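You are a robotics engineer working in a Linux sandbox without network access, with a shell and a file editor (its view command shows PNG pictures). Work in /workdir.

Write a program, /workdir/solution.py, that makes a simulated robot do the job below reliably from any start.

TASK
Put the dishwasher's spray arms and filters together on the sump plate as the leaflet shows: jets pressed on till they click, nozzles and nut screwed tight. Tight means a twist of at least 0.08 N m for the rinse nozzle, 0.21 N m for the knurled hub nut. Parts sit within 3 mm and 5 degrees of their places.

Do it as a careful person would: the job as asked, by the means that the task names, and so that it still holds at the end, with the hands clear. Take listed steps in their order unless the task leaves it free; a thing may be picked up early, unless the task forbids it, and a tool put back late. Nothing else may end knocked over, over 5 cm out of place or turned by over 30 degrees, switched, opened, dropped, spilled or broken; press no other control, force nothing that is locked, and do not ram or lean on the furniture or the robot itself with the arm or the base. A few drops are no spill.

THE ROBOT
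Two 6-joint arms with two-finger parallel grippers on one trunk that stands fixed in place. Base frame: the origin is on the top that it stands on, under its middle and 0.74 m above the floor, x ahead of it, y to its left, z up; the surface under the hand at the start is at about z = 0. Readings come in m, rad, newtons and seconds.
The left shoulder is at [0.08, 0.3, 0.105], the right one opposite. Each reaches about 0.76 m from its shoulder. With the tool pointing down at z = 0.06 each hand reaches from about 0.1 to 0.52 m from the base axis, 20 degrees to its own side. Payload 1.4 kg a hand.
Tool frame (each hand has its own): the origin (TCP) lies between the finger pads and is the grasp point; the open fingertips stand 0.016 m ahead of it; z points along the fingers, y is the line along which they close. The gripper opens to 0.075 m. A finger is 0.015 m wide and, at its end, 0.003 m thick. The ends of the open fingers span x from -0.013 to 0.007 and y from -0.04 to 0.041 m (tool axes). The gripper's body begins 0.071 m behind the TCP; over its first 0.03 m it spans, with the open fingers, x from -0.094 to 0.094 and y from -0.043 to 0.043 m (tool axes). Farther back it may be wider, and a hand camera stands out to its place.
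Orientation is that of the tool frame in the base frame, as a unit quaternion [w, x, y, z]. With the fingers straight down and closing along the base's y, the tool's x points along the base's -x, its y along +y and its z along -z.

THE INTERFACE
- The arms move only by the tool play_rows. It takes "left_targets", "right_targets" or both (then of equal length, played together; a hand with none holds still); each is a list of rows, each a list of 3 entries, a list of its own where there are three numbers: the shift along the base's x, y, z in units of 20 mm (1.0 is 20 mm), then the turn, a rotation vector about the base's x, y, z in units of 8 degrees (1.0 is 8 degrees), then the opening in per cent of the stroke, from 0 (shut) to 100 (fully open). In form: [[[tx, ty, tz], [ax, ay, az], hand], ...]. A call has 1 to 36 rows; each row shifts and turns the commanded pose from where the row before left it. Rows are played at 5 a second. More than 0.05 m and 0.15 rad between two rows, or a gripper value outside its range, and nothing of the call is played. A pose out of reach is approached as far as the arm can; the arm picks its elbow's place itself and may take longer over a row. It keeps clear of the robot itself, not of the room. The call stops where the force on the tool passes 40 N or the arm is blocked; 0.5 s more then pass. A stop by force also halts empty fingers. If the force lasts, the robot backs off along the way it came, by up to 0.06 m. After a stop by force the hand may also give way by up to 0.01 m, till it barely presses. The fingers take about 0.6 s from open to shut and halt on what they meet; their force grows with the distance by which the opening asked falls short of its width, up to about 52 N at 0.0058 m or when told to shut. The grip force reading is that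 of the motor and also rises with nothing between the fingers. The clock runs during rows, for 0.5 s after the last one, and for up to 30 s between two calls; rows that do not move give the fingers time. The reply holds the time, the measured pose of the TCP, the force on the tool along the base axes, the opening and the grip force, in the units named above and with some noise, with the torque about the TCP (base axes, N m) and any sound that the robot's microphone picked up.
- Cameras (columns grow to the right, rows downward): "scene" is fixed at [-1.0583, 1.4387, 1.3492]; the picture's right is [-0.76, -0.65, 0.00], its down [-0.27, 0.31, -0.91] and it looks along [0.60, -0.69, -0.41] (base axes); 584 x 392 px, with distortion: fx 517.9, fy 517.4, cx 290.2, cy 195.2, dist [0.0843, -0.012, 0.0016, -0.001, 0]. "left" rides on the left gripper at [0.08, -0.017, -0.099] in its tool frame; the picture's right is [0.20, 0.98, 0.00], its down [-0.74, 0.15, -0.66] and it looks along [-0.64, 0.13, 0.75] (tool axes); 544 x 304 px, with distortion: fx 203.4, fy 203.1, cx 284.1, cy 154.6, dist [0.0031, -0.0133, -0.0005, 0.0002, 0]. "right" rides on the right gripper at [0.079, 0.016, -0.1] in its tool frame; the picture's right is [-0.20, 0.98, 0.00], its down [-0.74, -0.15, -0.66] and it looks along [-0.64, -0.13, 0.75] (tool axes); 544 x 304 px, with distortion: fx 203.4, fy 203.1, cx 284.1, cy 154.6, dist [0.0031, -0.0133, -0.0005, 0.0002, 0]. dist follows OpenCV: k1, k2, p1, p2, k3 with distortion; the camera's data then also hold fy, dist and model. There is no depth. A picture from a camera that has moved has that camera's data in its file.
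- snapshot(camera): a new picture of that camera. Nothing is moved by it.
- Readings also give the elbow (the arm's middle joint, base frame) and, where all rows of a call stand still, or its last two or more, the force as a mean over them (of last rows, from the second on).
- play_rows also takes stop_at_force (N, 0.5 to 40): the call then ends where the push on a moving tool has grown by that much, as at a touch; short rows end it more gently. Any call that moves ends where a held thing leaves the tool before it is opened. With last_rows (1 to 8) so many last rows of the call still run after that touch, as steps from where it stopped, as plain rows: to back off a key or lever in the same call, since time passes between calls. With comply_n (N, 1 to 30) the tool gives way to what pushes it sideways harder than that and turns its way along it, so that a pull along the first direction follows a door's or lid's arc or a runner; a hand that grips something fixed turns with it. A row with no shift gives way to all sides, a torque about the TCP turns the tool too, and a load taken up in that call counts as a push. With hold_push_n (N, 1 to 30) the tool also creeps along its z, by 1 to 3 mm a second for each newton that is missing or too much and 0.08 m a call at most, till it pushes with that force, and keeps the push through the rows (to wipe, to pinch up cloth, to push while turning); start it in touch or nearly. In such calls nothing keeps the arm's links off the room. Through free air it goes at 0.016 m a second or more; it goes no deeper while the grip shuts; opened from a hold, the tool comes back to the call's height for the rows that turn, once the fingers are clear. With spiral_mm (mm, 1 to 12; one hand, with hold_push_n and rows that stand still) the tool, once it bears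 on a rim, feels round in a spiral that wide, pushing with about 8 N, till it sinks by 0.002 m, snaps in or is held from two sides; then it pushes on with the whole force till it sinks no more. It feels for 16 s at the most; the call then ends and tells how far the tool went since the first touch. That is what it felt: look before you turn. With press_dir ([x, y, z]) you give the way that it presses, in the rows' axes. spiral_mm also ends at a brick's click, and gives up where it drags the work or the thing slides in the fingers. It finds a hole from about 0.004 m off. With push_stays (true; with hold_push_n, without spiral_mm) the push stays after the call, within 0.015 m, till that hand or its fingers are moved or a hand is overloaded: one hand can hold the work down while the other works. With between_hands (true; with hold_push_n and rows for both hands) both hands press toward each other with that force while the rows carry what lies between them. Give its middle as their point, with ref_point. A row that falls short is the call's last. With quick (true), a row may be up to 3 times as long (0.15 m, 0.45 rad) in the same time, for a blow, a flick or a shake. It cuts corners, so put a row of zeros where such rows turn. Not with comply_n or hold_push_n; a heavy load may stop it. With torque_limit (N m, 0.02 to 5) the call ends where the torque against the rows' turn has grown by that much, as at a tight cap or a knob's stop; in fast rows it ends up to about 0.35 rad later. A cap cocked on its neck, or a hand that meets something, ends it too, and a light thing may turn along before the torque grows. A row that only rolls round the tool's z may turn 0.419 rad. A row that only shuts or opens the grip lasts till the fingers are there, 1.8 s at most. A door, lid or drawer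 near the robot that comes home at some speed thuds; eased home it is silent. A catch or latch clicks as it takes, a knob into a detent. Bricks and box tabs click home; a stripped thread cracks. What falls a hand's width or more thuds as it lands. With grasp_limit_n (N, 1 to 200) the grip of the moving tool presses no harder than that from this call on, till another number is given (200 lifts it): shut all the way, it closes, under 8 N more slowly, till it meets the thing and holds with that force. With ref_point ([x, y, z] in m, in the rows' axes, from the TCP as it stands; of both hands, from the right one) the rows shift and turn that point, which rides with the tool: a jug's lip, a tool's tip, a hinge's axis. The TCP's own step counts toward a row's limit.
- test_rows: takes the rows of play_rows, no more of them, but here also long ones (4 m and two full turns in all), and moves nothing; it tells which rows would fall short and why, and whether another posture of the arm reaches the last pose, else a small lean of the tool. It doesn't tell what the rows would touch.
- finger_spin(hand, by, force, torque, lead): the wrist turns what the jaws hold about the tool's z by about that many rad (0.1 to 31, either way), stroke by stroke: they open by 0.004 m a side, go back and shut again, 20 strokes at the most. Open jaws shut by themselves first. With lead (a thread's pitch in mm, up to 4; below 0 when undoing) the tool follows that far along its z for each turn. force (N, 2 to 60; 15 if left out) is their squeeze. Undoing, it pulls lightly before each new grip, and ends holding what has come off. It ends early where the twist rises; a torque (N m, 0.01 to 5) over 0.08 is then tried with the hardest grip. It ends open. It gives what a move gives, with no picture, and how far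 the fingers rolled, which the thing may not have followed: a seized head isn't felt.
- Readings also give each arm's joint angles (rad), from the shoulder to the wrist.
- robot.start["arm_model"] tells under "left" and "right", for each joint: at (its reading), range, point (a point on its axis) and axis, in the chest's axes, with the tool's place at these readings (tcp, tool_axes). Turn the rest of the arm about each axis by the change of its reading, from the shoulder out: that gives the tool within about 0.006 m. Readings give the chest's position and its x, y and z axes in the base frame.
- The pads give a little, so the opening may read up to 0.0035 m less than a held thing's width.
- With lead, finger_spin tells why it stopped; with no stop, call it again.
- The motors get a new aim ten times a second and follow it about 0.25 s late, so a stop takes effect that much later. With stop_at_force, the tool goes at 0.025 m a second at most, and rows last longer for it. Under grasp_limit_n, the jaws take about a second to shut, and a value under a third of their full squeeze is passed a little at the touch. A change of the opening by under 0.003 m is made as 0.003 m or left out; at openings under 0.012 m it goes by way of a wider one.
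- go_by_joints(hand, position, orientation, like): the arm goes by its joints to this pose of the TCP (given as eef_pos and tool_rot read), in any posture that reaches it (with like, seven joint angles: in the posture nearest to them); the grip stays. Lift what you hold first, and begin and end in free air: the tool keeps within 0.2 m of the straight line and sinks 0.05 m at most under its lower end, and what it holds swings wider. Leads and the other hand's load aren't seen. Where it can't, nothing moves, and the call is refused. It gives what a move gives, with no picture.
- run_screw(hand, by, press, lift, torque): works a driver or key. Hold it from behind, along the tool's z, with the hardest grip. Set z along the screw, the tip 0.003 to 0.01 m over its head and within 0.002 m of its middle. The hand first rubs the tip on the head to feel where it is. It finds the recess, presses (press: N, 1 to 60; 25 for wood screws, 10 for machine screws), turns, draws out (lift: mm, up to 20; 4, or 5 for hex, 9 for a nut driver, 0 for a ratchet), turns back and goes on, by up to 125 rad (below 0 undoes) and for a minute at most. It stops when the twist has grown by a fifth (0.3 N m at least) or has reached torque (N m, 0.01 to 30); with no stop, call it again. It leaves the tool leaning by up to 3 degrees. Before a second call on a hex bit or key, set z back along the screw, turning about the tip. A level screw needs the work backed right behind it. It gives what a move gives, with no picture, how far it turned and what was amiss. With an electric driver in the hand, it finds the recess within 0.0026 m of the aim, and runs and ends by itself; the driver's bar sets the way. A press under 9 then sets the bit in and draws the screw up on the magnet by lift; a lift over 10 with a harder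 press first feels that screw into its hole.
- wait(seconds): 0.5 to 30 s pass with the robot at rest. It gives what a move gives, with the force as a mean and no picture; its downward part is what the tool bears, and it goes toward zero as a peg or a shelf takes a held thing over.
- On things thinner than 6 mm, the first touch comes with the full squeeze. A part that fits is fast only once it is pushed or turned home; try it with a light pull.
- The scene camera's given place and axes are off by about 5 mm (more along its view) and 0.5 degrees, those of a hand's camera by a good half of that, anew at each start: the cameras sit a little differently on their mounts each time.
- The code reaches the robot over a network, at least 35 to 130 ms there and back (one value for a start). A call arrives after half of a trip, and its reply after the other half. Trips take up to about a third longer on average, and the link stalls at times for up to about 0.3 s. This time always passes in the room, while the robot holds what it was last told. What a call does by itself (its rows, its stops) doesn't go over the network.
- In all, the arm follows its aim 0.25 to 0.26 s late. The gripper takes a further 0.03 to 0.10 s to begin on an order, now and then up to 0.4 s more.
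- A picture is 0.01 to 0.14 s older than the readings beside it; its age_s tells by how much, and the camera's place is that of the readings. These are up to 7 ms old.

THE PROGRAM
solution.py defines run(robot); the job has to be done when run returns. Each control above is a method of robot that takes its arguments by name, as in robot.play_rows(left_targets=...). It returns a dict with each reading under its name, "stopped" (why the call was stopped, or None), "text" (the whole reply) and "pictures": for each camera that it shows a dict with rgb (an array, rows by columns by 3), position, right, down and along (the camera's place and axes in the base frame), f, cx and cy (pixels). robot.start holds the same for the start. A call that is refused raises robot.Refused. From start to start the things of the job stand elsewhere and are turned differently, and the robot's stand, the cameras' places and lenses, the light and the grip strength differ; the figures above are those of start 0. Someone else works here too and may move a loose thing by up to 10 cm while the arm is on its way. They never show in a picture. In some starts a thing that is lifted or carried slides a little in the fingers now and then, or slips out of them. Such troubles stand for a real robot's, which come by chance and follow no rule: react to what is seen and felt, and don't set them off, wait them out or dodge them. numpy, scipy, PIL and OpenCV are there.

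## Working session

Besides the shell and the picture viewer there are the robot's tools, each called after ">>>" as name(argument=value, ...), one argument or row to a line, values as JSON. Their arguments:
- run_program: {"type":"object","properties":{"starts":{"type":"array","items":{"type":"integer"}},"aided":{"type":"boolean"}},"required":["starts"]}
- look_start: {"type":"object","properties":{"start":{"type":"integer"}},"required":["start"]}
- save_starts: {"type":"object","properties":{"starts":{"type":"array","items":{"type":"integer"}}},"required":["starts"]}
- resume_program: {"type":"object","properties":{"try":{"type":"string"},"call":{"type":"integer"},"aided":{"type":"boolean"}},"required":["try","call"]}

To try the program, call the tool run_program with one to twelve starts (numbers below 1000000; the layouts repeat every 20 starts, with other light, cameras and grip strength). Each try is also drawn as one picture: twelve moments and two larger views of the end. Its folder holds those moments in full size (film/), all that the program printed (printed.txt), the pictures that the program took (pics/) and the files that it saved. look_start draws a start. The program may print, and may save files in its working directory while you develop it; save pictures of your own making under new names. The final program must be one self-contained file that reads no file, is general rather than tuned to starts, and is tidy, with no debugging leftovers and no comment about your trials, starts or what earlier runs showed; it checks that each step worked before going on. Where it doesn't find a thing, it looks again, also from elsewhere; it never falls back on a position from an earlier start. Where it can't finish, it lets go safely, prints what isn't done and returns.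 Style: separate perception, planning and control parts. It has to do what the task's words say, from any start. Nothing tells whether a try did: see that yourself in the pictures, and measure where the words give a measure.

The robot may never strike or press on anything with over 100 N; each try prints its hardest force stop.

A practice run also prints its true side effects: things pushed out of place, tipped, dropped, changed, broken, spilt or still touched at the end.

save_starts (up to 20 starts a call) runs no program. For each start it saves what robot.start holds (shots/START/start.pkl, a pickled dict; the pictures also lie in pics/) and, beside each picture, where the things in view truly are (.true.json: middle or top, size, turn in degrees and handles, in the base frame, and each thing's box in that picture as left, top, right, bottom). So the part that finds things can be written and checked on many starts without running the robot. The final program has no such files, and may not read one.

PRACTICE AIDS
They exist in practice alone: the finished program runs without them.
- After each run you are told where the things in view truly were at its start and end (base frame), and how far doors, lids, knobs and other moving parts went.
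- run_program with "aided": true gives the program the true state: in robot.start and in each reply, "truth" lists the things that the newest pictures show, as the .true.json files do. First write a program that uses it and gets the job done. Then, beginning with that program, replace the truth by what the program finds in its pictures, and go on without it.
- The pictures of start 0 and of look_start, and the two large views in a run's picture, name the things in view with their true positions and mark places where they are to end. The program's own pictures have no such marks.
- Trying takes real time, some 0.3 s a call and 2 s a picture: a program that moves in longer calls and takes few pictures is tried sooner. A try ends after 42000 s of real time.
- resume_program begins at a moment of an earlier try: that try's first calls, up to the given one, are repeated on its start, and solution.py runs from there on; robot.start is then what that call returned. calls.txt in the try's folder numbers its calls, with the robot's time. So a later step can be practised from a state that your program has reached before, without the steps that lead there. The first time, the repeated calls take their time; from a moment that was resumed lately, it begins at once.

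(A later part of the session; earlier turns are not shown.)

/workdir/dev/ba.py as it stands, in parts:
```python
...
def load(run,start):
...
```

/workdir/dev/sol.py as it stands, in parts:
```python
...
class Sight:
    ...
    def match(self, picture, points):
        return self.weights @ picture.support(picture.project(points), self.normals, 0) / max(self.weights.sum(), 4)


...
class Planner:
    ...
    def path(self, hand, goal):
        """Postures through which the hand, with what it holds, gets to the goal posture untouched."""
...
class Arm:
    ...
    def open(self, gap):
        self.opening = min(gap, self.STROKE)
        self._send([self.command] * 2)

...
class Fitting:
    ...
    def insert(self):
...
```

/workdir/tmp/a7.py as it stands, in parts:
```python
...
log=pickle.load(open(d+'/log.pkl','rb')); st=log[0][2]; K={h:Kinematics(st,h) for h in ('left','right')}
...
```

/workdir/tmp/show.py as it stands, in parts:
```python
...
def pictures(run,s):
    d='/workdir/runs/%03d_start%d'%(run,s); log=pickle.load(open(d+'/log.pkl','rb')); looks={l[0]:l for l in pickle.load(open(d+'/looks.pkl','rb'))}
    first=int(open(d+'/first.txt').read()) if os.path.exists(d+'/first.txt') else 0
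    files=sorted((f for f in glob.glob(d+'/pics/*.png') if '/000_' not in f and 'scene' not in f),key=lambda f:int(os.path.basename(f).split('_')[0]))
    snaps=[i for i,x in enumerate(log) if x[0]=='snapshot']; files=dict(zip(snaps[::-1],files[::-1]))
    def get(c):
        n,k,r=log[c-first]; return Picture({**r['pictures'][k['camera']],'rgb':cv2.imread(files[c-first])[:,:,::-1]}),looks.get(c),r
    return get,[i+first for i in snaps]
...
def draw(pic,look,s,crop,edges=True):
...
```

```bash
cd /workdir && grep -n -B6 -A4 "pop" runs/025_start17/trace.txt runs/025_start18/trace.txt | cut -c1-230; grep -h "tight" runs/025_start*/trace.txt | sed 's/ \([-0-9]*\/[-0-9.]*\/[-0-9]* \)\{3,\}/ ... /' | cut -c1-200; sed -n '/STEP 13 rinse nozzle fasten/,/STEP 14/p' runs/025_start14/trace.txt | cut -c1-420; cat tmp/a6.py; cat tmp/show.py
```

```text
runs/025_start17/trace.txt-120-[486 739s]   felt rise 1.5 (true [ 336. -155.] z[ 83. 100.] yaw -152.0 tilt 0)
runs/025_start17/trace.txt-121-[490 744s]  placed [  -0.21    0.15    1.75    0.27   -0.11 -149.39] fit 0.47/1.00 on 0.51/0.36 support [ 0.04 -0.24 87.47] (true [ 336. -155.] z[ 83. 100.] yaw -152.0 tilt 0) (true [ 337. -110.] z[6
runs/025_start17/trace.txt-122-[490 744s] STEP 10 wash jet fasten cpu 113
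runs/025_start17/trace.txt-123-[491 752s]  plan right cost 2.2 lean 10 take 28 fit 28 swing 0 from [ 337. -161.   84.]
runs/025_start17/trace.txt-124-[500 763s]  took ['0.52/1.00', '0.50/1.00', 'grip'] gap 14.9 fit 0.42 in hand [ 1.47 -0.1  16.61]
runs/025_start17/trace.txt-125-[508 771s]   robot: ['heard: snap']
runs/025_start17/trace.txt:126:[510 773s]   robot: ['heard: pop']
runs/025_start17/trace.txt-127-[511 774s]  pressed 24 (true [ 335. -155.] z[ 84. 101.] yaw -152.0 tilt 1)
runs/025_start17/trace.txt-128-[515 778s]  placed [   0.1    -0.28    0.85   -0.17    0.32 -149.15] fit 0.49/1.00 on 0.55/0.53 support [-0.19 -0.01 85.44] (true [ 334. -155.] z[ 83. 100.] yaw -152.0 tilt 0) (true [ 337. -110.] z[6
runs/025_start17/trace.txt-129-[515 778s]  nudge wash arm 4.6 right lean 10
runs/025_start17/trace.txt-130-[526 792s]  nudged to 0.6 fit 0.48 (true [ 338. -110.] z[64. 90.] yaw -90.0 tilt 0)
--
runs/025_start18/trace.txt-68-[300 516s]   felt rise 1.8 (true [ 330. -102.] z[81. 99.] yaw -172.0 tilt 1)
runs/025_start18/trace.txt-69-[304 521s]  placed [ 0.12  0.05  1.62 -0.18 -0.01 15.44] fit 0.58/1.00 on 0.51/0.45 support [ -0.06   0.24 -91.7 ] (true [ 330. -101.] z[ 83. 100.] yaw -174.0 tilt 0) (true [333. -23.] z[64. 90.] yaw 
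runs/025_start18/trace.txt-70-[304 521s] STEP 6 wash jet fasten cpu 97
runs/025_start18/trace.txt-71-[305 528s]  plan right cost 2.3 lean 5 take 43 fit 43 swing 0 from [330. -97.  83.]
runs/025_start18/trace.txt-72-[315 541s]  took ['0.49/1.00', '0.51/1.00', 'grip'] gap 15.0 fit 0.38 in hand [ 0.21 -0.14 18.27]
runs/025_start18/trace.txt-73-[319 546s]   robot: ['heard: snap']
runs/025_start18/trace.txt:74:[322 550s]   robot: ['heard: pop']
runs/025_start18/trace.txt-75-[324 552s]  pressed 12 (true [ 330. -101.] z[ 85. 102.] yaw -174.0 tilt 0)
runs/025_start18/trace.txt-76-[328 555s]  placed [-0.16  0.45  0.83 -0.43 -0.05 15.38] fit 0.55/1.00 on 0.47/0.80 support [ -0.22  -0.33 -91.73] (true [ 330. -101.] z[ 83. 100.] yaw -174.0 tilt 0) (true [333. -23.] z[64. 90.] yaw 
runs/025_start18/trace.txt-77-[328 555s] STEP 7 wash jet fill cpu 99
runs/025_start18/trace.txt-78-[329 561s]  plan left cost 5.3 lean 15 take 53 fit -47 swing 0 from [239. 371.   4.]
--
runs/025_start18/trace.txt-81-[350 588s]   felt rise 1.1 (true [331. -68.] z[82. 99.] yaw 170.0 tilt 0)
runs/025_start18/trace.txt-82-[354 593s]  placed [ 0.13  0.1   1.5  -0.34 -0.13 -0.14] fit 0.52/1.00 on 0.53/0.53 support [ -0.09   0.08 -92.28] (true [330. -68.] z[ 83. 100.] yaw 170.0 tilt 0) (true [333. -23.] z[64. 90.] yaw -93
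runs/025_start18/trace.txt-83-[354 593s] STEP 7 wash jet fasten cpu 104
runs/025_start18/trace.txt-84-[355 600s]  plan right cost 2.4 lean 10 take 27 fit 27 swing 0 from [331. -64.  83.]
runs/025_start18/trace.txt-85-[364 613s]  took ['0.46/1.00', '0.44/1.00', 'grip'] gap 14.7 fit 0.45 in hand [ 0.97 -0.14 18.04]
runs/025_start18/trace.txt-86-[374 624s]   robot: ['heard: snap']
runs/025_start18/trace.txt:87:[376 626s]   robot: ['heard: pop']
runs/025_start18/trace.txt-88-[378 628s]  pressed 30 (true [329. -68.] z[ 85. 102.] yaw 171.0 tilt 0)
runs/025_start18/trace.txt-89-[382 632s]  placed [ 0.04  0.39  0.73 -0.24  0.1  -0.23] fit 0.52/1.00 on 0.48/0.76 support [ -0.17  -0.4  -95.01] (true [329. -69.] z[ 83. 100.] yaw 170.0 tilt 0) (true [333. -23.] z[64. 90.] yaw -96
runs/025_start18/trace.txt-90-[382 632s] STEP 8 wash jet fill cpu 106
runs/025_start18/trace.txt-91-[383 638s]  plan left cost 4.3 lean 10 take 19 fit -36 swing 0 from [285. 371.   4.]
[717 1084s]  tight 0.25 after 1096 ... 
[791 1230s]  tight 0.20 after 1088 ... 
[927 1453s]  tight 0.19 after 1120 ... 
[996 1590s]  tight 0.21 after 1115 ... 
[1189 1955s]  tight 0.37 after 2173 ... (true [ 286. -155.] z[129. 145.] yaw 8.0 tilt 0)
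[797 1135s]  tight 0.23 after 1035 ... 
[868 1274s]  tight 0.25 after 1089 ... (true [ 245. -342.] z[ 4. 21.] yaw -90.0 tilt 0)
[1006 1495s]  tight 0.23 after 1092 ... 
[1086 1650s]  tight 0.18 after 1127 ... 
[1271 2005s]  tight 0.39 after 2175 ... (true [320. -20.] z[129. 145.] yaw -8.0 tilt 0)
[716 1097s]  tight 0.22 after 1097 ... 
[785 1243s]  tight 0.28 after 1092 ... 
[925 1473s]  tight 0.24 after 1134 ... 
[999 1620s]  tight 0.28 after 1111 ... 
[1179 1964s]  tight 0.41 after 2166 ... (true [ 337. -110.] z[129. 145.] yaw -15.0 tilt 0)
[770 1240s]  tight 0.32 after 1097 ... 
[846 1396s]  tight 0.22 after 1073 ... 
[994 1645s]  tight 0.19 after 1164 ... 
[1078 1808s]  tight 0.24 after 1115 ... 
[1301 2203s]  tight 0.36 after 2175 ... (true [333. -23.] z[129. 145.] yaw -8.0 tilt 0)
[789 1133s]  tight 0.35 after 1110 ... 
[864 1280s]  tight 0.21 after 1086 ... 
[1017 1518s]  tight 0.20 after 1065 ... 
[1108 1687s]  tight 0.29 after 1115 ... 
[1296 2049s]  tight 0.35 after 2172 ... (true [332. -10.] z[129. 145.] yaw -8.0 tilt 0)
[742 1128s]  tight 0.24 after 1083 ... 
[811 1278s]  tight 0.22 after 1093 ... 
[946 1509s]  tight 0.20 after 1123 ... 
[1040 1682s]  tight 0.21 after 1116 ... 
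[1232 2078s]  tight 0.39 after 2200 ... (true [333.  45.] z[129. 145.] yaw -57.0 tilt 0)
[704 971s] STEP 13 rinse nozzle fasten cpu 145
[705 976s]  plan left cost 4.2 lean 25 take -40 fit -40 swing 60 from [410.  45. 123.]
[719 994s]  took ['0.45/1.00', '0.47/1.00', 'grip'] gap 16.2 fit 0.47 in hand [ 5.35  0.17 16.16]
[760 1076s]   TROUBLE in screw : the rinse nozzle jams before it is home
[763 1079s] STEP 13 rinse nozzle fasten cpu 150
[763 1079s]  plan left cost 5.0 lean 40 take -36 fit -40 swing 60 from [415.  38. 121.]
[771 1088s]  took ['0.32/1.00', '0.31/1.00', 'grip'] gap 15.9 fit 0.37 in hand [ 8.66  0.32 18.08]
[797 1135s]  tight 0.23 after 1035 -59/0.04/35 -59/0.05/36 -60/0.02/35 48/0.07/30 
[801 1138s]  placed [ -0.03  -0.22   0.02   0.27  -0.02 -19.63] fit 0.46/1.00 on 0.40/0.21 support [ 0.08 -0.02 34.68]  (true [320. -19.] z[106. 128.] yaw 34.0 tilt 0)
[801 1138s] STEP 14 rinse nozzle fasten cpu 154
"""a6.py run start a b: joints' margins, gap, force per call"""
import sys; sys.path.insert(0,'/workdir/dev')
from dbg import *
import os
run,s,a,b=map(int,sys.argv[1:5]); d='/workdir/runs/%03d_start%d'%(run,s)
log=pickle.load(open(d+'/log.pkl','rb')); first=int(open(d+'/first.txt').read()) if os.path.exists(d+'/first.txt') else 0
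st=pickle.load(open('/workdir/runs/024_start9/log.pkl','rb'))[0][2]; K={h:Kinematics(st,h) for h in ('left','right')}
for i in range(a,b):
    n,k,r=log[i-first]
    if n=='snapshot': print(i,'snap'); continue
    side='left' if 'left_targets' in k else 'right'; q=np.array(r[side+'_joint angles'])[K[side].joints]
    T=K[side].tool(q); tr=[t for t in r.get('truth',[]) if t['name']==(sys.argv+['rinse arm'])[5]]
    print(i,side[0],len(k[side+'_targets']),'q',np.round(q/DEG).astype(int),'gap %.0f'%(1e3*r[side+'_finger_gap']),'F',np.round(r[side+'_wrist_force']).astype(int),'T%.2f'%r[side+'_torque'][2],np.round(T[:3,3]).astype(int),'h%.0f l%.0f'%(heading_of(T)/DEG,lean_of(T)/DEG),*['y%s t%s'%(t['yaw'],t['tilt']) for t in tr[:1]],' '.join(x[:90] for x in sounds(r) if 'so far' not in x))
if a==0: print(K['right'].limits/DEG)
"""show.py run start scale crop(x0,y0,x1,y1|all) calls... : pictures with the estimated things drawn"""
import sys; sys.path.insert(0,'/workdir/dev')
from dbg import *
import glob,os
def pictures(run,s):
    d='/workdir/runs/%03d_start%d'%(run,s); log=pickle.load(open(d+'/log.pkl','rb')); looks={l[0]:l for l in pickle.load(open(d+'/looks.pkl','rb'))}
    first=int(open(d+'/first.txt').read()) if os.path.exists(d+'/first.txt') else 0
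    files=sorted((f for f in glob.glob(d+'/pics/*.png') if '/000_' not in f and 'scene' not in f),key=lambda f:int(os.path.basename(f).split('_')[0]))
    snaps=[i for i,x in enumerate(log) if x[0]=='snapshot']; files=dict(zip(snaps[::-1],files[::-1]))
    def get(c):
        n,k,r=log[c-first]; return Picture({**r['pictures'][k['camera']],'rgb':cv2.imread(files[c-first])[:,:,::-1]}),looks.get(c),r
    return get,[i+first for i in snaps]
ALL={**SH,'tray':TRAY}
def draw(pic,look,s,crop,edges=True):
    im=cv2.resize(pic.rgb[:,:,::-1].astype('u1'),None,fx=s,fy=s,interpolation=cv2.INTER_CUBIC)
    if look and edges:
        _,side,cam,tool,gap,things=look
        sc=[(ALL[n],p) for n,p,f,se in things]+[(hand_shapes(side,gap)[0],tool)]
        for x in sc:
            si=Sight(pic,cam,*x,[o for o in sc if o is not x and o[0] is not TRAY])
            for p in pic.project(si.points): cv2.circle(im,tuple(np.round(((p+.5)*s-.5)*16).astype(int)),12,(0,0,255),-1,cv2.LINE_AA,4)
    if crop: im=im[int(crop[1]*s):int(crop[3]*s),int(crop[0]*s):int(crop[2]*s)]
    return im[::-1,::-1].copy()
if __name__=='__main__':
    run,st,s=int(sys.argv[1]),int(sys.argv[2]),float(sys.argv[3]); crop=None if sys.argv[4]=='all' else eval(sys.argv[4])
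    get,snaps=pictures(run,st); ims=[]
    for a in sys.argv[5:]:
        c=int(a.rstrip('r')); c=min(x for x in snaps if x>=c); pic,look,r=get(c); im=draw(pic,look,s,crop,not a.endswith('r'))
        cv2.putText(im,str(c),(3,14),0,.5,(0,255,255),1); ims.append(im)
    cols=max(1,min(len(ims),1400//ims[0].shape[1])); ims+=[0*ims[0]]*(-len(ims)%cols)
    cv2.imwrite('/workdir/tmp/g.png',np.vstack([np.hstack(ims[i:i+cols]) for i in range(0,len(ims),cols)]))
```

```bash
cd /workdir && grep -c "pop" runs/02[2-5]*/trace.txt | grep -v ":0"; python3 tmp/a6.py 25 17 498 516 "wash arm"; python3 tmp/a6.py 25 18 313 329 "wash arm"; python3 tmp/a6.py 25 18 362 382 "wash arm"; grep -h "pressed" runs/025*/trace.txt | sed 's/.*pressed//' | awk '{print $1,$(NF-5),$(NF-4),$NF}' | sort | uniq -c
```

```text
runs/025_start17/trace.txt:1
runs/025_start18/trace.txt:2
498 r 2 q [ 28   8 101  60  90  -2] gap 29 F [ 0  0 -2] T0.00 [ 336 -152  102] h31 l12 y-92.0 t0 
499 r 3 q [ 28   8 101  60  90  -2] gap 15 F [0 1 0] T0.01 [ 336 -152  102] h31 l12 y-92.0 t0 
500 snap
501 r 3 q [ 26   5 104  56  85  -4] gap 15 F [2 2 0] T-0.06 [ 337 -155  101] h31 l15 y-91.0 t2 
502 r 2 q [ 26   5 105  56  85  -4] gap 15 F [ 0 -1  4] T0.05 [ 335 -154   98] h31 l14 y-93.0 t5 
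503 r 2 q [ 26   5 105  56  85  -4] gap 15 F [2 1 8] T-0.01 [ 335 -155   98] h31 l15 y-93.0 t5 
504 r 2 q [ 26   5 105  56  85  -4] gap 15 F [ 1  2 11] T-0.01 [ 334 -155   97] h31 l14 y-93.0 t5 
505 r 2 q [ 26   5 106  55  85  -4] gap 15 F [ 0  1 13] T0.01 [ 334 -156   97] h31 l15 y-93.0 t5 
506 r 2 q [ 26   6 105  56  85  -4] gap 15 F [-1 -1 16] T0.01 [ 335 -155   96] h31 l14 y-93.0 t6 
507 r 2 q [ 26   5 105  55  85  -4] gap 15 F [ 2  0 18] T0.00 [ 334 -155   95] h31 l15 y-93.0 t6 
508 r 2 q [ 26   6 105  56  85  -4] gap 15 F [-3  0 22] T0.08 [ 334 -156   94] h31 l14 y-93.0 t6 heard: snap
509 r 2 q [ 26   5 105  56  85  -4] gap 15 F [ 1  2 12] T0.03 [ 334 -155   95] h31 l14 y-94.0 t6 
510 r 2 q [ 26   5 105  56  85  -4] gap 15 F [2 0 2] T0.02 [ 335 -154   98] h31 l15 y-93.0 t5 heard: pop
511 r 2 q [ 28   8 101  60  90  -2] gap 15 F [-2 -2  0] T0.03 [ 335 -152  102] h31 l12 y-93.0 t0 
512 r 2 q [ 28   8 100  60  90  -2] gap 15 F [-2  1  0] T0.02 [ 335 -152  103] h31 l12 y-93.0 t0 
513 r 2 q [ 28   8 100  61  90  -2] gap 25 F [ 0  0 -1] T0.02 [ 334 -153  103] h31 l11 y-93.0 t0 
514 r 4 q [28  7 95 66 90 -3] gap 25 F [ 0  0 -2] T-0.01 [ 334 -155  128] h31 l11 y-93.0 t0 
515 snap
313 r 2 q [39 16 90 64 90 -2] gap 29 F [ 0  0 -1] T0.02 [327 -87 103] h41 l10 y-93.0 t0 
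314 r 3 q [39 16 90 64 90 -2] gap 15 F [0 0 1] T-0.02 [327 -87 103] h41 l10 y-92.0 t0 
315 snap
316 r 4 q [37 12 96 59 86 -3] gap 15 F [2 1 1] T0.01 [327 -90  99] h41 l13 y-93.0 t4 
317 r 2 q [37 12 96 58 86 -3] gap 15 F [2 1 4] T0.01 [326 -90  98] h41 l13 y-93.0 t5 
318 r 2 q [37 12 97 58 86 -3] gap 15 F [1 2 8] T-0.01 [326 -91  96] h41 l13 y-93.0 t5 
319 r 2 q [37 12 97 58 86 -4] gap 15 F [-2  0  9] T0.01 [326 -90  95] h41 l13 y-93.0 t6 heard: snap
320 r 2 q [37 12 97 58 86 -4] gap 15 F [0 0 5] T0.00 [326 -90  96] h41 l13 y-94.0 t6 
321 r 2 q [37 12 96 58 86 -3] gap 15 F [0 0 1] T0.00 [326 -90  98] h41 l13 y-94.0 t5 
322 r 4 q [39 16 90 64 90 -2] gap 15 F [-2 -3  0] T0.02 [326 -87 103] h41 l10 y-93.0 t0 heard: pop
323 r 2 q [39 16 90 64 90 -2] gap 15 F [2 2 1] T-0.01 [327 -87 105] h41 l10 y-93.0 t0 
324 r 2 q [39 16 90 64 90 -2] gap 15 F [1 0 2] T0.00 [326 -86 105] h41 l10 y-93.0 t0 
325 r 2 q [39 16 90 64 90 -2] gap 15 F [ 0 -1  0] T-0.01 [327 -87 105] h41 l10 y-93.0 t0 
326 r 2 q [39 16 90 64 90 -2] gap 25 F [-1  0  0] T-0.02 [327 -87 105] h41 l10 y-93.0 t0 
327 r 4 q [39 16 85 69 90 -2] gap 25 F [-1  0 -1] T0.02 [328 -88 129] h41 l10 y-93.0 t0 
328 snap
362 r 4 q [42 16 90 60 93 17] gap 29 F [2 1 0] T0.05 [327 -52 105] h25 l15 y-93.0 t0 
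363 r 3 q [42 16 90 60 93 17] gap 15 F [0 0 0] T0.05 [327 -53 105] h25 l15 y-93.0 t0 
364 snap
365 r 3 q [41 12 96 54 90 16] gap 15 F [-1  0  0] T-0.01 [326 -56 105] h25 l18 y-94.0 t3 
366 r 2 q [41 12 97 53 90 16] gap 15 F [0 0 4] T0.01 [325 -56 102] h25 l18 y-95.0 t4 
367 r 2 q [40 12 97 53 90 16] gap 15 F [-1 -1  7] T-0.03 [326 -57 102] h25 l17 y-95.0 t5 
368 r 2 q [41 12 97 53 89 16] gap 15 F [ 0  2 12] T0.00 [325 -56 102] h25 l18 y-95.0 t5 
369 r 2 q [41 12 97 53 89 16] gap 15 F [-2 -1 14] T0.02 [325 -56 100] h25 l17 y-95.0 t5 
370 r 2 q [40 12 97 53 89 16] gap 15 F [-2 -1 16] T-0.04 [325 -57  99] h25 l17 y-95.0 t6 
371 r 2 q [41 12 97 53 89 16] gap 15 F [-2 -2 18] T0.03 [324 -56  98] h25 l17 y-95.0 t6 
372 r 2 q [40 12 97 53 89 16] gap 15 F [-1  0 22] T-0.02 [324 -57  97] h25 l17 y-95.0 t6 
373 r 2 q [40 13 97 54 89 16] gap 15 F [-2 -1 24] T-0.01 [324 -58  93] h25 l16 y-95.0 t6 
374 r 2 q [41 12 98 52 89 16] gap 15 F [-1  0 26] T0.01 [323 -57  92] h25 l16 y-96.0 t7 heard: snap
375 r 2 q [40 12 97 53 89 16] gap 15 F [-4 -3 17] T-0.04 [325 -57  98] h25 l17 y-96.0 t6 
376 r 2 q [40 12 97 53 89 16] gap 15 F [-1 -2  7] T-0.07 [325 -56 102] h25 l18 y-95.0 t5 heard: pop
377 r 3 q [43 15 91 59 93 17] gap 15 F [ 0 -1  0] T0.02 [324 -52 105] h25 l15 y-96.0 t0 
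378 r 2 q [43 16 90 60 94 17] gap 15 F [-3 -1  0] T0.00 [325 -53 106] h25 l15 y-96.0 t0 
379 r 2 q [43 16 90 60 94 17] gap 15 F [ 0  0 -1] T0.02 [324 -53 107] h25 l15 y-96.0 t0 
380 r 2 q [43 16 90 60 94 17] gap 25 F [ 0 -1  0] T0.01 [325 -53 107] h25 l15 y-96.0 t0 
381 r 4 q [43 16 85 66 94 18] gap 25 F [-2 -2 -1] T0.00 [325 -54 132] h25 l15 y-96.0 t0 
      1 12 85. 102.] 0)
      1 15 z[81. 98.] 1)
      1 15 z[82. 99.] 0)
      2 15 z[82. 99.] 1)
      1 18 82. 100.] 0)
      1 18 82. 100.] 1)
      1 18 84. 102.] 1)
      1 18 z[81. 98.] 1)
      3 18 z[81. 99.] 1)
      3 18 z[82. 99.] 0)
      1 18 z[82. 99.] 1)
      1 21 83. 100.] 0)
      2 21 z[81. 98.] 1)
      1 21 z[81. 99.] 0)
      7 21 z[82. 99.] 0)
      2 21 z[82. 99.] 1)
      1 24 84. 101.] 1)
      1 24 85. 102.] 0)
      1 24 z[82. 99.] 0)
      2 24 z[82. 99.] 1)
      1 27 82. 100.] 1)
      1 30 85. 102.] 0)
```

```bash
cd /workdir && python3 tmp/a6.py 25 14 376 396 "wash arm" | cut -c1-120; grep -n "^\[3[6-9][0-9] \|^\[4[01][0-9] " runs/025_start14/trace.txt | cut -c1-200; python3 tmp/a6.py 25 14 745 762 | cut -c1-150
```

```text
376 l 4 q [37 16 92 62 88 -1] gap 28 F [0 0 1] T-0.01 [331  88  99] h-38 l10 y-96.0 t0 
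377 l 3 q [37 16 92 62 88 -1] gap 14 F [-1  0  0] T0.01 [331  89  99] h-38 l10 y-96.0 t0 
378 snap
379 l 5 q [34 12 98 56 82 -2] gap 14 F [ 2 -2  2] T0.07 [331  91  92] h-38 l14 y-96.0 t4 
380 l 2 q [34 12 98 56 83 -2] gap 14 F [ 0 -1  3] T-0.05 [329  92  91] h-38 l14 y-95.0 t5 
381 l 2 q [34 13 98 56 83 -2] gap 14 F [-2  1  6] T0.04 [330  93  87] h-38 l13 y-96.0 t6 
382 l 2 q [34 13 98 56 83 -2] gap 14 F [ 1  0 10] T0.01 [330  92  87] h-38 l14 y-96.0 t7 
383 l 2 q [34 13 99 55 83 -2] gap 15 F [ 1 -1 13] T0.03 [331  92  85] h-38 l14 y-96.0 t7 
384 l 2 q [34 13 99 55 83 -2] gap 15 F [ 2  1 16] T0.00 [330  91  84] h-38 l14 y-96.0 t8 
385 l 2 q [34 13 99 55 83 -2] gap 15 F [ 0  1 20] T-0.03 [332  92  83] h-38 l14 y-97.0 t8 
386 l 2 q [ 34  12 100  54  83  -2] gap 15 F [ 0  1 22] T-0.04 [330  92  82] h-38 l14 y-97.0 t8 
387 l 2 q [34 14 99 55 83 -2] gap 15 F [ 0  1 24] T0.02 [330  93  77] h-38 l13 y-97.0 t8 
388 l 2 q [ 34  13 100  54  83  -2] gap 15 F [ 1  0 28] T-0.06 [328  93  76] h-38 l13 y-97.0 t9 
389 l 2 q [ 34  14 100  54  83  -2] gap 15 F [-2  2 32] T-0.05 [329  93  75] h-38 l12 y-97.0 t9 
390 l 2 q [ 34  14 100  54  83  -2] gap 15 F [-1  2 36] T-0.05 [328  93  75] h-38 l12 y-97.0 t9 
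391 l 3 q [34 13 99 55 83 -2] gap 15 F [-3  2 21] T-0.03 [331  91  83] h-38 l14 y-97.0 t8 
392 l 2 q [34 13 98 55 83 -2] gap 15 F [-1  2  8] T-0.03 [333  90  87] h-38 l14 y-97.0 t7 
393 l 5 q [37 15 93 61 87 -1] gap 14 F [-2  2  0] T-0.01 [330  88 100] h-38 l11 y-96.0 t0 
394 l 2 q [37 15 93 61 87 -1] gap 14 F [0 0 0] T-0.03 [330  89 100] h-38 l11 y-96.0 t0 
395 l 2 q [37 15 93 61 87 -1] gap 14 F [2 0 1] T-0.03 [330  89  99] h-38 l11 y-96.0 t0 
85:[364 558s]  aim [0. 0.] at [-0.01  0.   10.69 -0.05 -0.1 ] fit 0.49/0.56 on 0.48/0.69 (true [332.  89.] z[ 92. 109.] yaw -154.0 tilt 1) (true [320. -21.] z[64. 90.] yaw -97.0 tilt 0)
86:[366 560s]   felt rise 1.7 (true [333.  90.] z[ 84. 101.] yaw -154.0 tilt 1)
87:[370 564s]  placed [ 0.1   0.05  1.27 -0.02  0.17 29.95] fit 0.39/1.00 on 0.47/0.67 support [  0.03  -0.21 -96.26] (true [332.  90.] z[ 83. 100.] yaw -153.0 tilt 0) (true [320. -20.] z[64. 90.] yaw
88:[370 564s] STEP 8 wash jet fasten cpu 98
89:[370 564s]  plan left cost 2.3 lean 10 take -36 fit -36 swing 0 from [334.  92.  83.]
90:[378 572s]  took ['0.44/1.00', '0.46/1.00', 'grip'] gap 14.5 fit 0.41 in hand [ 2.28  0.11 17.28]
91:[395 590s]   TROUBLE in press : the wash jet did not click
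92:[398 594s] STEP 8 wash jet fasten cpu 100
93:[398 594s]  plan left cost 2.8 lean 20 take -36 fit -36 swing 0 from [334.  92.  83.]
94:[408 604s]  took ['0.52/1.00', '0.51/1.00', 'grip'] gap 14.5 fit 0.52 in hand [ 4.16  0.17 17.9 ]
95:[414 610s]   robot: ['heard: snap']
96:[419 616s]  pressed 18 (true [332.  91.] z[82. 99.] yaw -154.0 tilt 1)
745 l 17 q [ 39  31  62  74 109  56] gap 26 F [-2  4 -2] T0.01 [407  38 138] h19 l22 y32.0 t0 
746 snap
747 l 2 q [ 39  32  61  75 108  56] gap 26 F [-2  2 -2] T0.01 [409  36 137] h19 l22 y32.0 t0 
748 l 3 q [ 39  32  60  75 108  56] gap 16 F [-1  2  0] T-0.02 [409  35 137] h19 l22 y31.0 t0 
749 l 18 q [ 32  33  58  78  64 -66] gap 16 F [ 1 -1  2] T0.03 [412  36 139] h-101 l28 y32.0 t1 
750 l 2 q [ 32  33  58  78  64 -66] gap 26 F [-3  1 -1] T0.02 [410  37 138] h-101 l28 y32.0 t0 
751 l 16 q [ 40  32  60  76 106  56] gap 26 F [ 1 -3  0] T0.00 [397  28 136] h18 l20 y27.0 t1 
752 snap
753 l 4 q [ 40  35  56  77 108  57] gap 26 F [ 3 -3  2] T0.03 [413  27 136] h19 l22 y26.0 t0 
754 l 3 q [ 40  35  56  76 108  57] gap 18 F [-1  0  0] T-0.03 [414  26 134] h19 l22 y26.0 t0 
755 l 4 q [ 39  33  60  78 110  65] gap 16 F [ 4 -5  2] T-0.01 [408  41 134] h28 l22 y34.0 t1 
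756 l 19 q [ 39  27  69  65 106  47] gap 16 F [-2  2 -1] T0.02 [412  33 134] h10 l24 y29.0 t3 stopped in row 3 (left hand): the torque grew by the amo
757 l 2 q [ 39  28  67  67 106  46] gap 16 F [-2  1 -2] T0.18 [410  36 137] h9 l23 y31.0 t2 
758 l 2 q [ 39  27  68  66 105  44] gap 16 F [ 4 -4  2] T0.21 [411  35 137] h7 l24 y30.0 t3 
759 l 2 q [ 39  27  69  65 104  43] gap 16 F [ 4 -5  1] T0.25 [411  34 137] h6 l24 y29.0 t3 
760 l 2 q [ 39  27  69  65 104  43] gap 16 F [ 0  0 -1] T0.04 [411  34 137] h6 l24 y29.0 t3 
761 l 2 q [ 39  27  69  65 104  43] gap 16 F [-2  2 -3] T0.05 [411  33 136] h6 l24 y29.0 t3 
```

```bash
cd /workdir && python3 - <<'EOF'
import sys; sys.path.insert(0,'tmp')
from show import *
ims=[]
for st,c in ((3,653),(8,606),(18,636),(18,661)):
    get,sn=pictures(25,st); pic,look,r=get(c); ims.append(draw(pic,look,1.3,None))
cv2.imwrite('tmp/g.png',np.vstack([np.hstack(ims[:2]),np.hstack(ims[2:])]))
EOF
```

```text
(no output)
```

View /workdir/tmp/g.png

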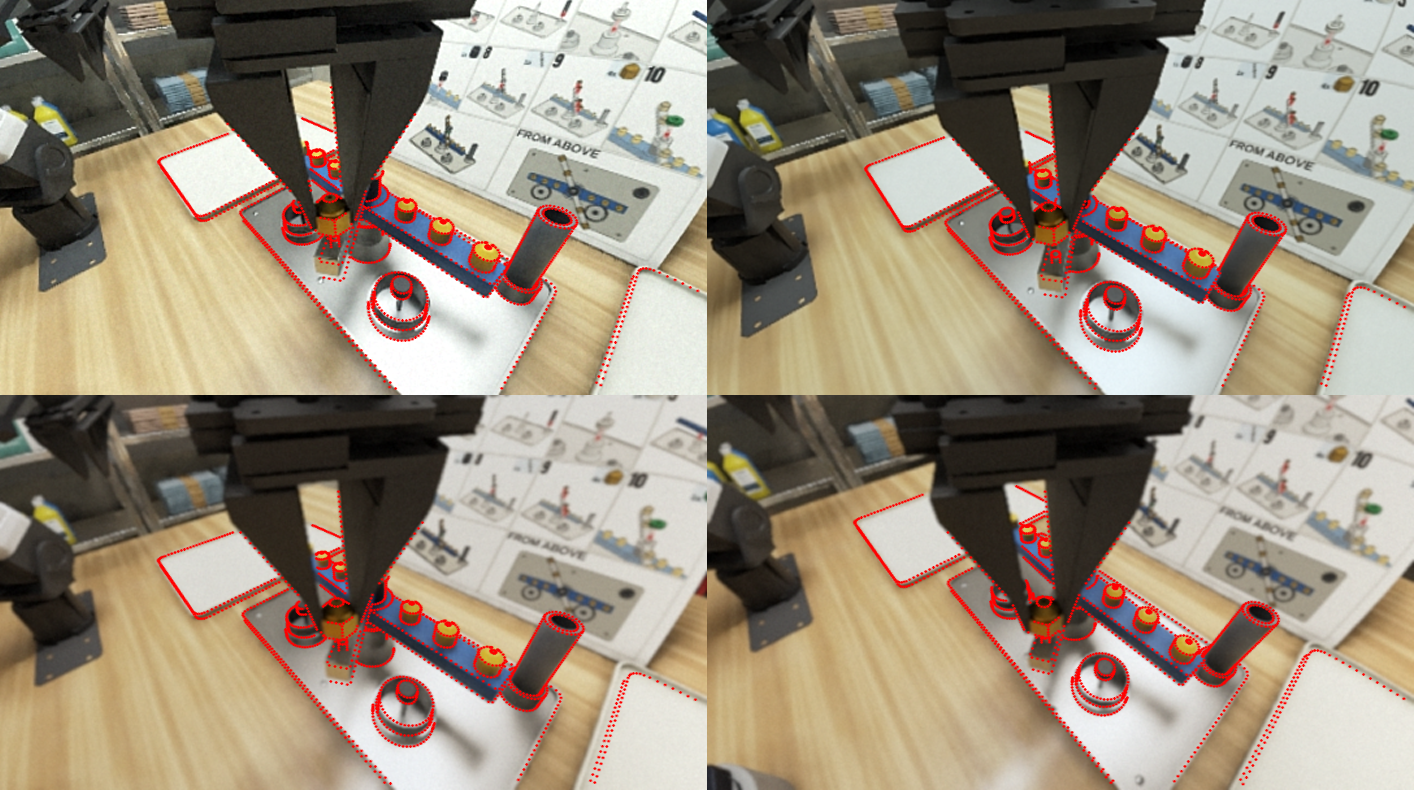

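```bash
cd /workdir && cat > tmp/a8.py <<'EOF'
"""a8.py run start name: changes of true yaw"""
import sys,pickle,re
run,s=map(int,sys.argv[1:3]); d='/workdir/runs/%03d_start%d'%(run,s); log=pickle.load(open(d+'/log.pkl','rb'))
steps=[(int(m[1]),m[2]) for m in (re.match(r'\[(\d+).*STEP (.*) cpu',l) for l in open(d+'/trace.txt')) if m]
last=None
for i,(n,k,r) in enumerate(log):
    if i<int(sys.argv[4]): continue
    for t in r.get('truth',[]):
        if t['name']==sys.argv[3]:
            if last is not None and abs(t['yaw']-last[1])>=2 or last is None: print(last and last[0],'->',i,t['yaw'],[b for a,b in steps if a<=i][-1:]); last=[i,t['yaw']]
            last[0]=i
EOF
for s in 3 17; do python3 tmp/a8.py 25 $s "wash arm" 540; done; cat tmp/a7.py; python3 tmp/a7.py 25 14 748 757
```

```text
None -> 540 -91.0 ['11 spacer sleeve fill']
892 -> 893 -93.0 ['15 rinse nozzle fill']
1014 -> 1015 -95.0 ['15 rinse nozzle fasten']
1322 -> 1323 -93.0 ['18 knurled hub nut fasten']
1346 -> 1347 -91.0 ['18 knurled hub nut fasten']
None -> 540 -90.0 ['11 spacer sleeve fill']
915 -> 916 -93.0 ['15 rinse nozzle fasten']
1202 -> 1203 -91.0 ['18 knurled hub nut fasten']
"""a7.py run start a b: summed rows against the measured pose"""
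import sys; sys.path.insert(0,'/workdir/dev')
from dbg import *
run,s,a,b=map(int,sys.argv[1:5]); d='/workdir/runs/%03d_start%d'%(run,s)
log=pickle.load(open(d+'/log.pkl','rb')); st=log[0][2]; K={h:Kinematics(st,h) for h in ('left','right')}
C={h:K[h].tool(K[h].read(st,h)) for h in K}
for i,(n,k,r) in enumerate(log[:b]):
    if n!='play_rows': continue
    h='left' if 'left_targets' in k else 'right'; C0=C[h]
    for sh,tu,g in k[h+'_targets']: C[h]=moved(C[h],np.array(sh)*20,np.array(tu)*8*DEG)
    q=K[h].read(r,h); T=K[h].tool(q)
    if i>=a:
        qc,ok=K[h].solve(C[h],q)
        print(i,h[0],len(k[h+'_targets']),'cmd',np.round(C[h][:3,3]),'meas-cmd',np.round(T[:3,3]-C[h][:3,3],1),'q3 %.0f'%(q[2]/DEG),'dq mrad',np.round((q-qc)*1e3).astype(int),ok)
    if r['stopped']: C[h]=T
748 l 3 cmd [409.  34. 137.] meas-cmd [-0.   0.8  0.7] q3 60 dq mrad [-1 -5  6 -3  0  2] True
749 l 18 cmd [413.  39. 136.] meas-cmd [-1.5 -3.   3.2] q3 58 dq mrad [  6 -20  22 -25  -2  13] True
750 l 2 cmd [413.  39. 136.] meas-cmd [-2.8 -2.3  2.3] q3 58 dq mrad [  6 -18  22 -18  -3  13] True
751 l 16 cmd [409.  33. 137.] meas-cmd [-11.7  -5.   -0.8] q3 60 dq mrad [  9  -3   3  22 -44  -2] True
753 l 4 cmd [417.  30. 135.] meas-cmd [-4.5 -2.3  0.4] q3 56 dq mrad [  5  -4   3   6 -13   2] True
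754 l 3 cmd [417.  30. 135.] meas-cmd [-3.2 -2.8 -0.5] q3 56 dq mrad [  4  -3   6  -1 -13   3] True
755 l 4 cmd [407.  45. 139.] meas-cmd [ 0.8 -4.1 -5. ] q3 60 dq mrad [  5  12   2 -13  -3   1] True
756 l 19 cmd [413.  43. 136.] meas-cmd [-1.5 -9.1 -1.5] q3 69 dq mrad [ 137 -110  178 -235  740 2008] True
```

```bash
cd /workdir && python3 tmp/a6.py 25 14 768 800 | cut -c1-130 | grep -v snap; python3 - <<'EOF'
import pickle,glob,collections
for run in (22,24,25):
  for d in sorted(glob.glob('/workdir/runs/%03d_start*'%run)):
    try: log=pickle.load(open(d+'/log.pkl','rb'))
    except Exception: continue
    z=collections.defaultdict(collections.Counter)
    for n,k,r in log[-150:]:
        for t in r.get('truth',[]):
            if t['name']=='rinse nozzle': z[round(t['centre'][0]/.02)][(t['centre'][2],*t['foot_top_z'])]+=1
    print(d[-10:],[ [(round(a*1e3),round(b*1e3),round(c*1e3),n) for (a,b,c),n in c.most_common(2)] for x,c in sorted(z.items())])
EOF
```

```text
769 l 4 q [35 10 97 33 82 -6] gap 30 F [ 0 -1  2] T0.01 [410  37 140] h-45 l40 y29.0 t0 
770 l 3 q [35 10 97 33 82 -6] gap 16 F [-1  0  1] T0.00 [410  37 139] h-45 l40 y30.0 t1 
772 l 3 q [ 35   8 100  33  86  -2] gap 16 F [ 3 -2  2] T-0.05 [404  45 139] h-39 l40 y36.0 t1 
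773 l 10 q [ 26  26  73  68  49 -70] gap 16 F [-3  0  1] T0.04 [410  45 140] h-101 l43 y35.0 t1 
774 l 2 q [ 26  26  73  68  49 -70] gap 26 F [-2  0  0] T-0.01 [410  45 140] h-101 l43 y35.0 t0 
775 l 16 q [ 45  22  79  60 123  58] gap 26 F [-2  2 -1] T-0.02 [403  40 136] h18 l38 y36.0 t0 
777 l 2 q [ 45  22  79  60 123  58] gap 26 F [ 2 -2  1] T0.00 [402  41 135] h19 l37 y36.0 t0 
778 l 3 q [ 45  22  79  61 123  58] gap 16 F [ 0 -1  0] T0.01 [401  41 135] h19 l37 y36.0 t0 
779 l 18 q [ 26  26  73  68  49 -70] gap 16 F [-4  0  0] T0.05 [408  46 140] h-101 l43 y36.0 t0 
780 l 2 q [ 26  26  73  67  49 -70] gap 26 F [0 0 0] T0.04 [408  46 140] h-101 l43 y36.0 t0 
781 l 16 q [ 45  21  80  59 123  58] gap 26 F [-1  2 -1] T-0.02 [402  42 134] h19 l38 y35.0 t0 
783 l 2 q [ 45  22  78  60 123  58] gap 26 F [-2  2 -1] T0.03 [403  39 135] h19 l37 y35.0 t0 
784 l 3 q [ 45  22  78  60 123  58] gap 16 F [-2  3  0] T0.01 [403  39 135] h18 l37 y35.0 t0 
785 l 17 q [ 26  26  73  68  49 -70] gap 16 F [-2  0  0] T0.02 [409  44 140] h-101 l43 y35.0 t0 
786 l 2 q [ 26  26  73  68  49 -70] gap 26 F [-2 -1  0] T0.02 [410  45 140] h-101 l43 y35.0 t0 
787 l 17 q [ 45  22  78  61 122  58] gap 26 F [-2  3 -2] T-0.01 [404  39 136] h18 l37 y34.0 t0 
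789 l 2 q [ 45  22  78  60 123  58] gap 26 F [0 0 0] T-0.01 [403  40 134] h19 l38 y34.0 t0 
790 l 3 q [ 45  22  79  60 123  58] gap 16 F [1 0 1] T-0.02 [403  40 132] h19 l37 y35.0 t0 
791 l 36 q [ 45  19  84  53 121  53] gap 16 F [-1  2 -2] T0.04 [406  37 133] h14 l38 y32.0 t2 stopped in row 3 (left hand): the to
792 l 2 q [ 45  19  83  53 121  51] gap 16 F [ 0  1 -2] T0.14 [405  38 134] h13 l38 y33.0 t2 
793 l 2 q [ 44  19  85  51 120  49] gap 16 F [ 2 -3  1] T0.19 [407  37 134] h11 l38 y32.0 t2 
794 l 2 q [ 44  18  86  49 119  47] gap 16 F [ 3 -3  1] T0.21 [408  36 134] h9 l39 y31.0 t3 
795 l 2 q [ 44  17  87  48 118  45] gap 16 F [ 4 -7  1] T0.27 [408  36 135] h7 l39 y31.0 t3 
796 l 2 q [ 44  17  87  47 118  45] gap 16 F [0 1 0] T0.07 [408  35 136] h7 l39 y30.0 t3 
797 l 3 q [ 44  17  87  50 120  50] gap 16 F [ 0 -1 -1] T0.06 [403  40 135] h11 l39 y34.0 t4 
798 l 2 q [ 44  17  87  50 120  50] gap 16 F [ 0  1 -2] T0.05 [404  40 135] h11 l39 y34.0 t4 
799 l 2 q [ 44  17  87  50 120  49] gap 26 F [-1  0  0] T0.00 [404  40 135] h11 l39 y34.0 t0 
22_start10 [[(13, 4, 21, 94)]]
022_start2 []
022_start3 []
022_start4 []
022_start5 []
022_start6 []
022_start7 []
022_start8 [[(128, 120, 137, 9)], [(128, 120, 137, 136)]]
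24_start10 [[(128, 120, 137, 71)]]
24_start11 []
24_start12 [[(128, 120, 137, 125)], [(128, 120, 137, 128)], [(128, 120, 137, 16)], [(128, 120, 137, 142)]]
24_start13 []
24_start14 [[(134, 125, 144, 2)], [(135, 125, 145, 18), (135, 125, 144, 6)]]
24_start15 []
24_start16 []
24_start17 []
24_start18 []
24_start19 [[(128, 120, 137, 131)]]
024_start3 []
024_start9 []
25_start10 []
25_start14 []
25_start17 []
25_start18 []
025_start3 []
025_start8 [[(128, 120, 137, 4)], [(128, 120, 137, 4)]]
```

```bash
cd /workdir && python3 tmp/show.py 25 14 3.3 "(200,60,340,190)" 746 752 776 782 788r 801r
```

```text
(no output)
```

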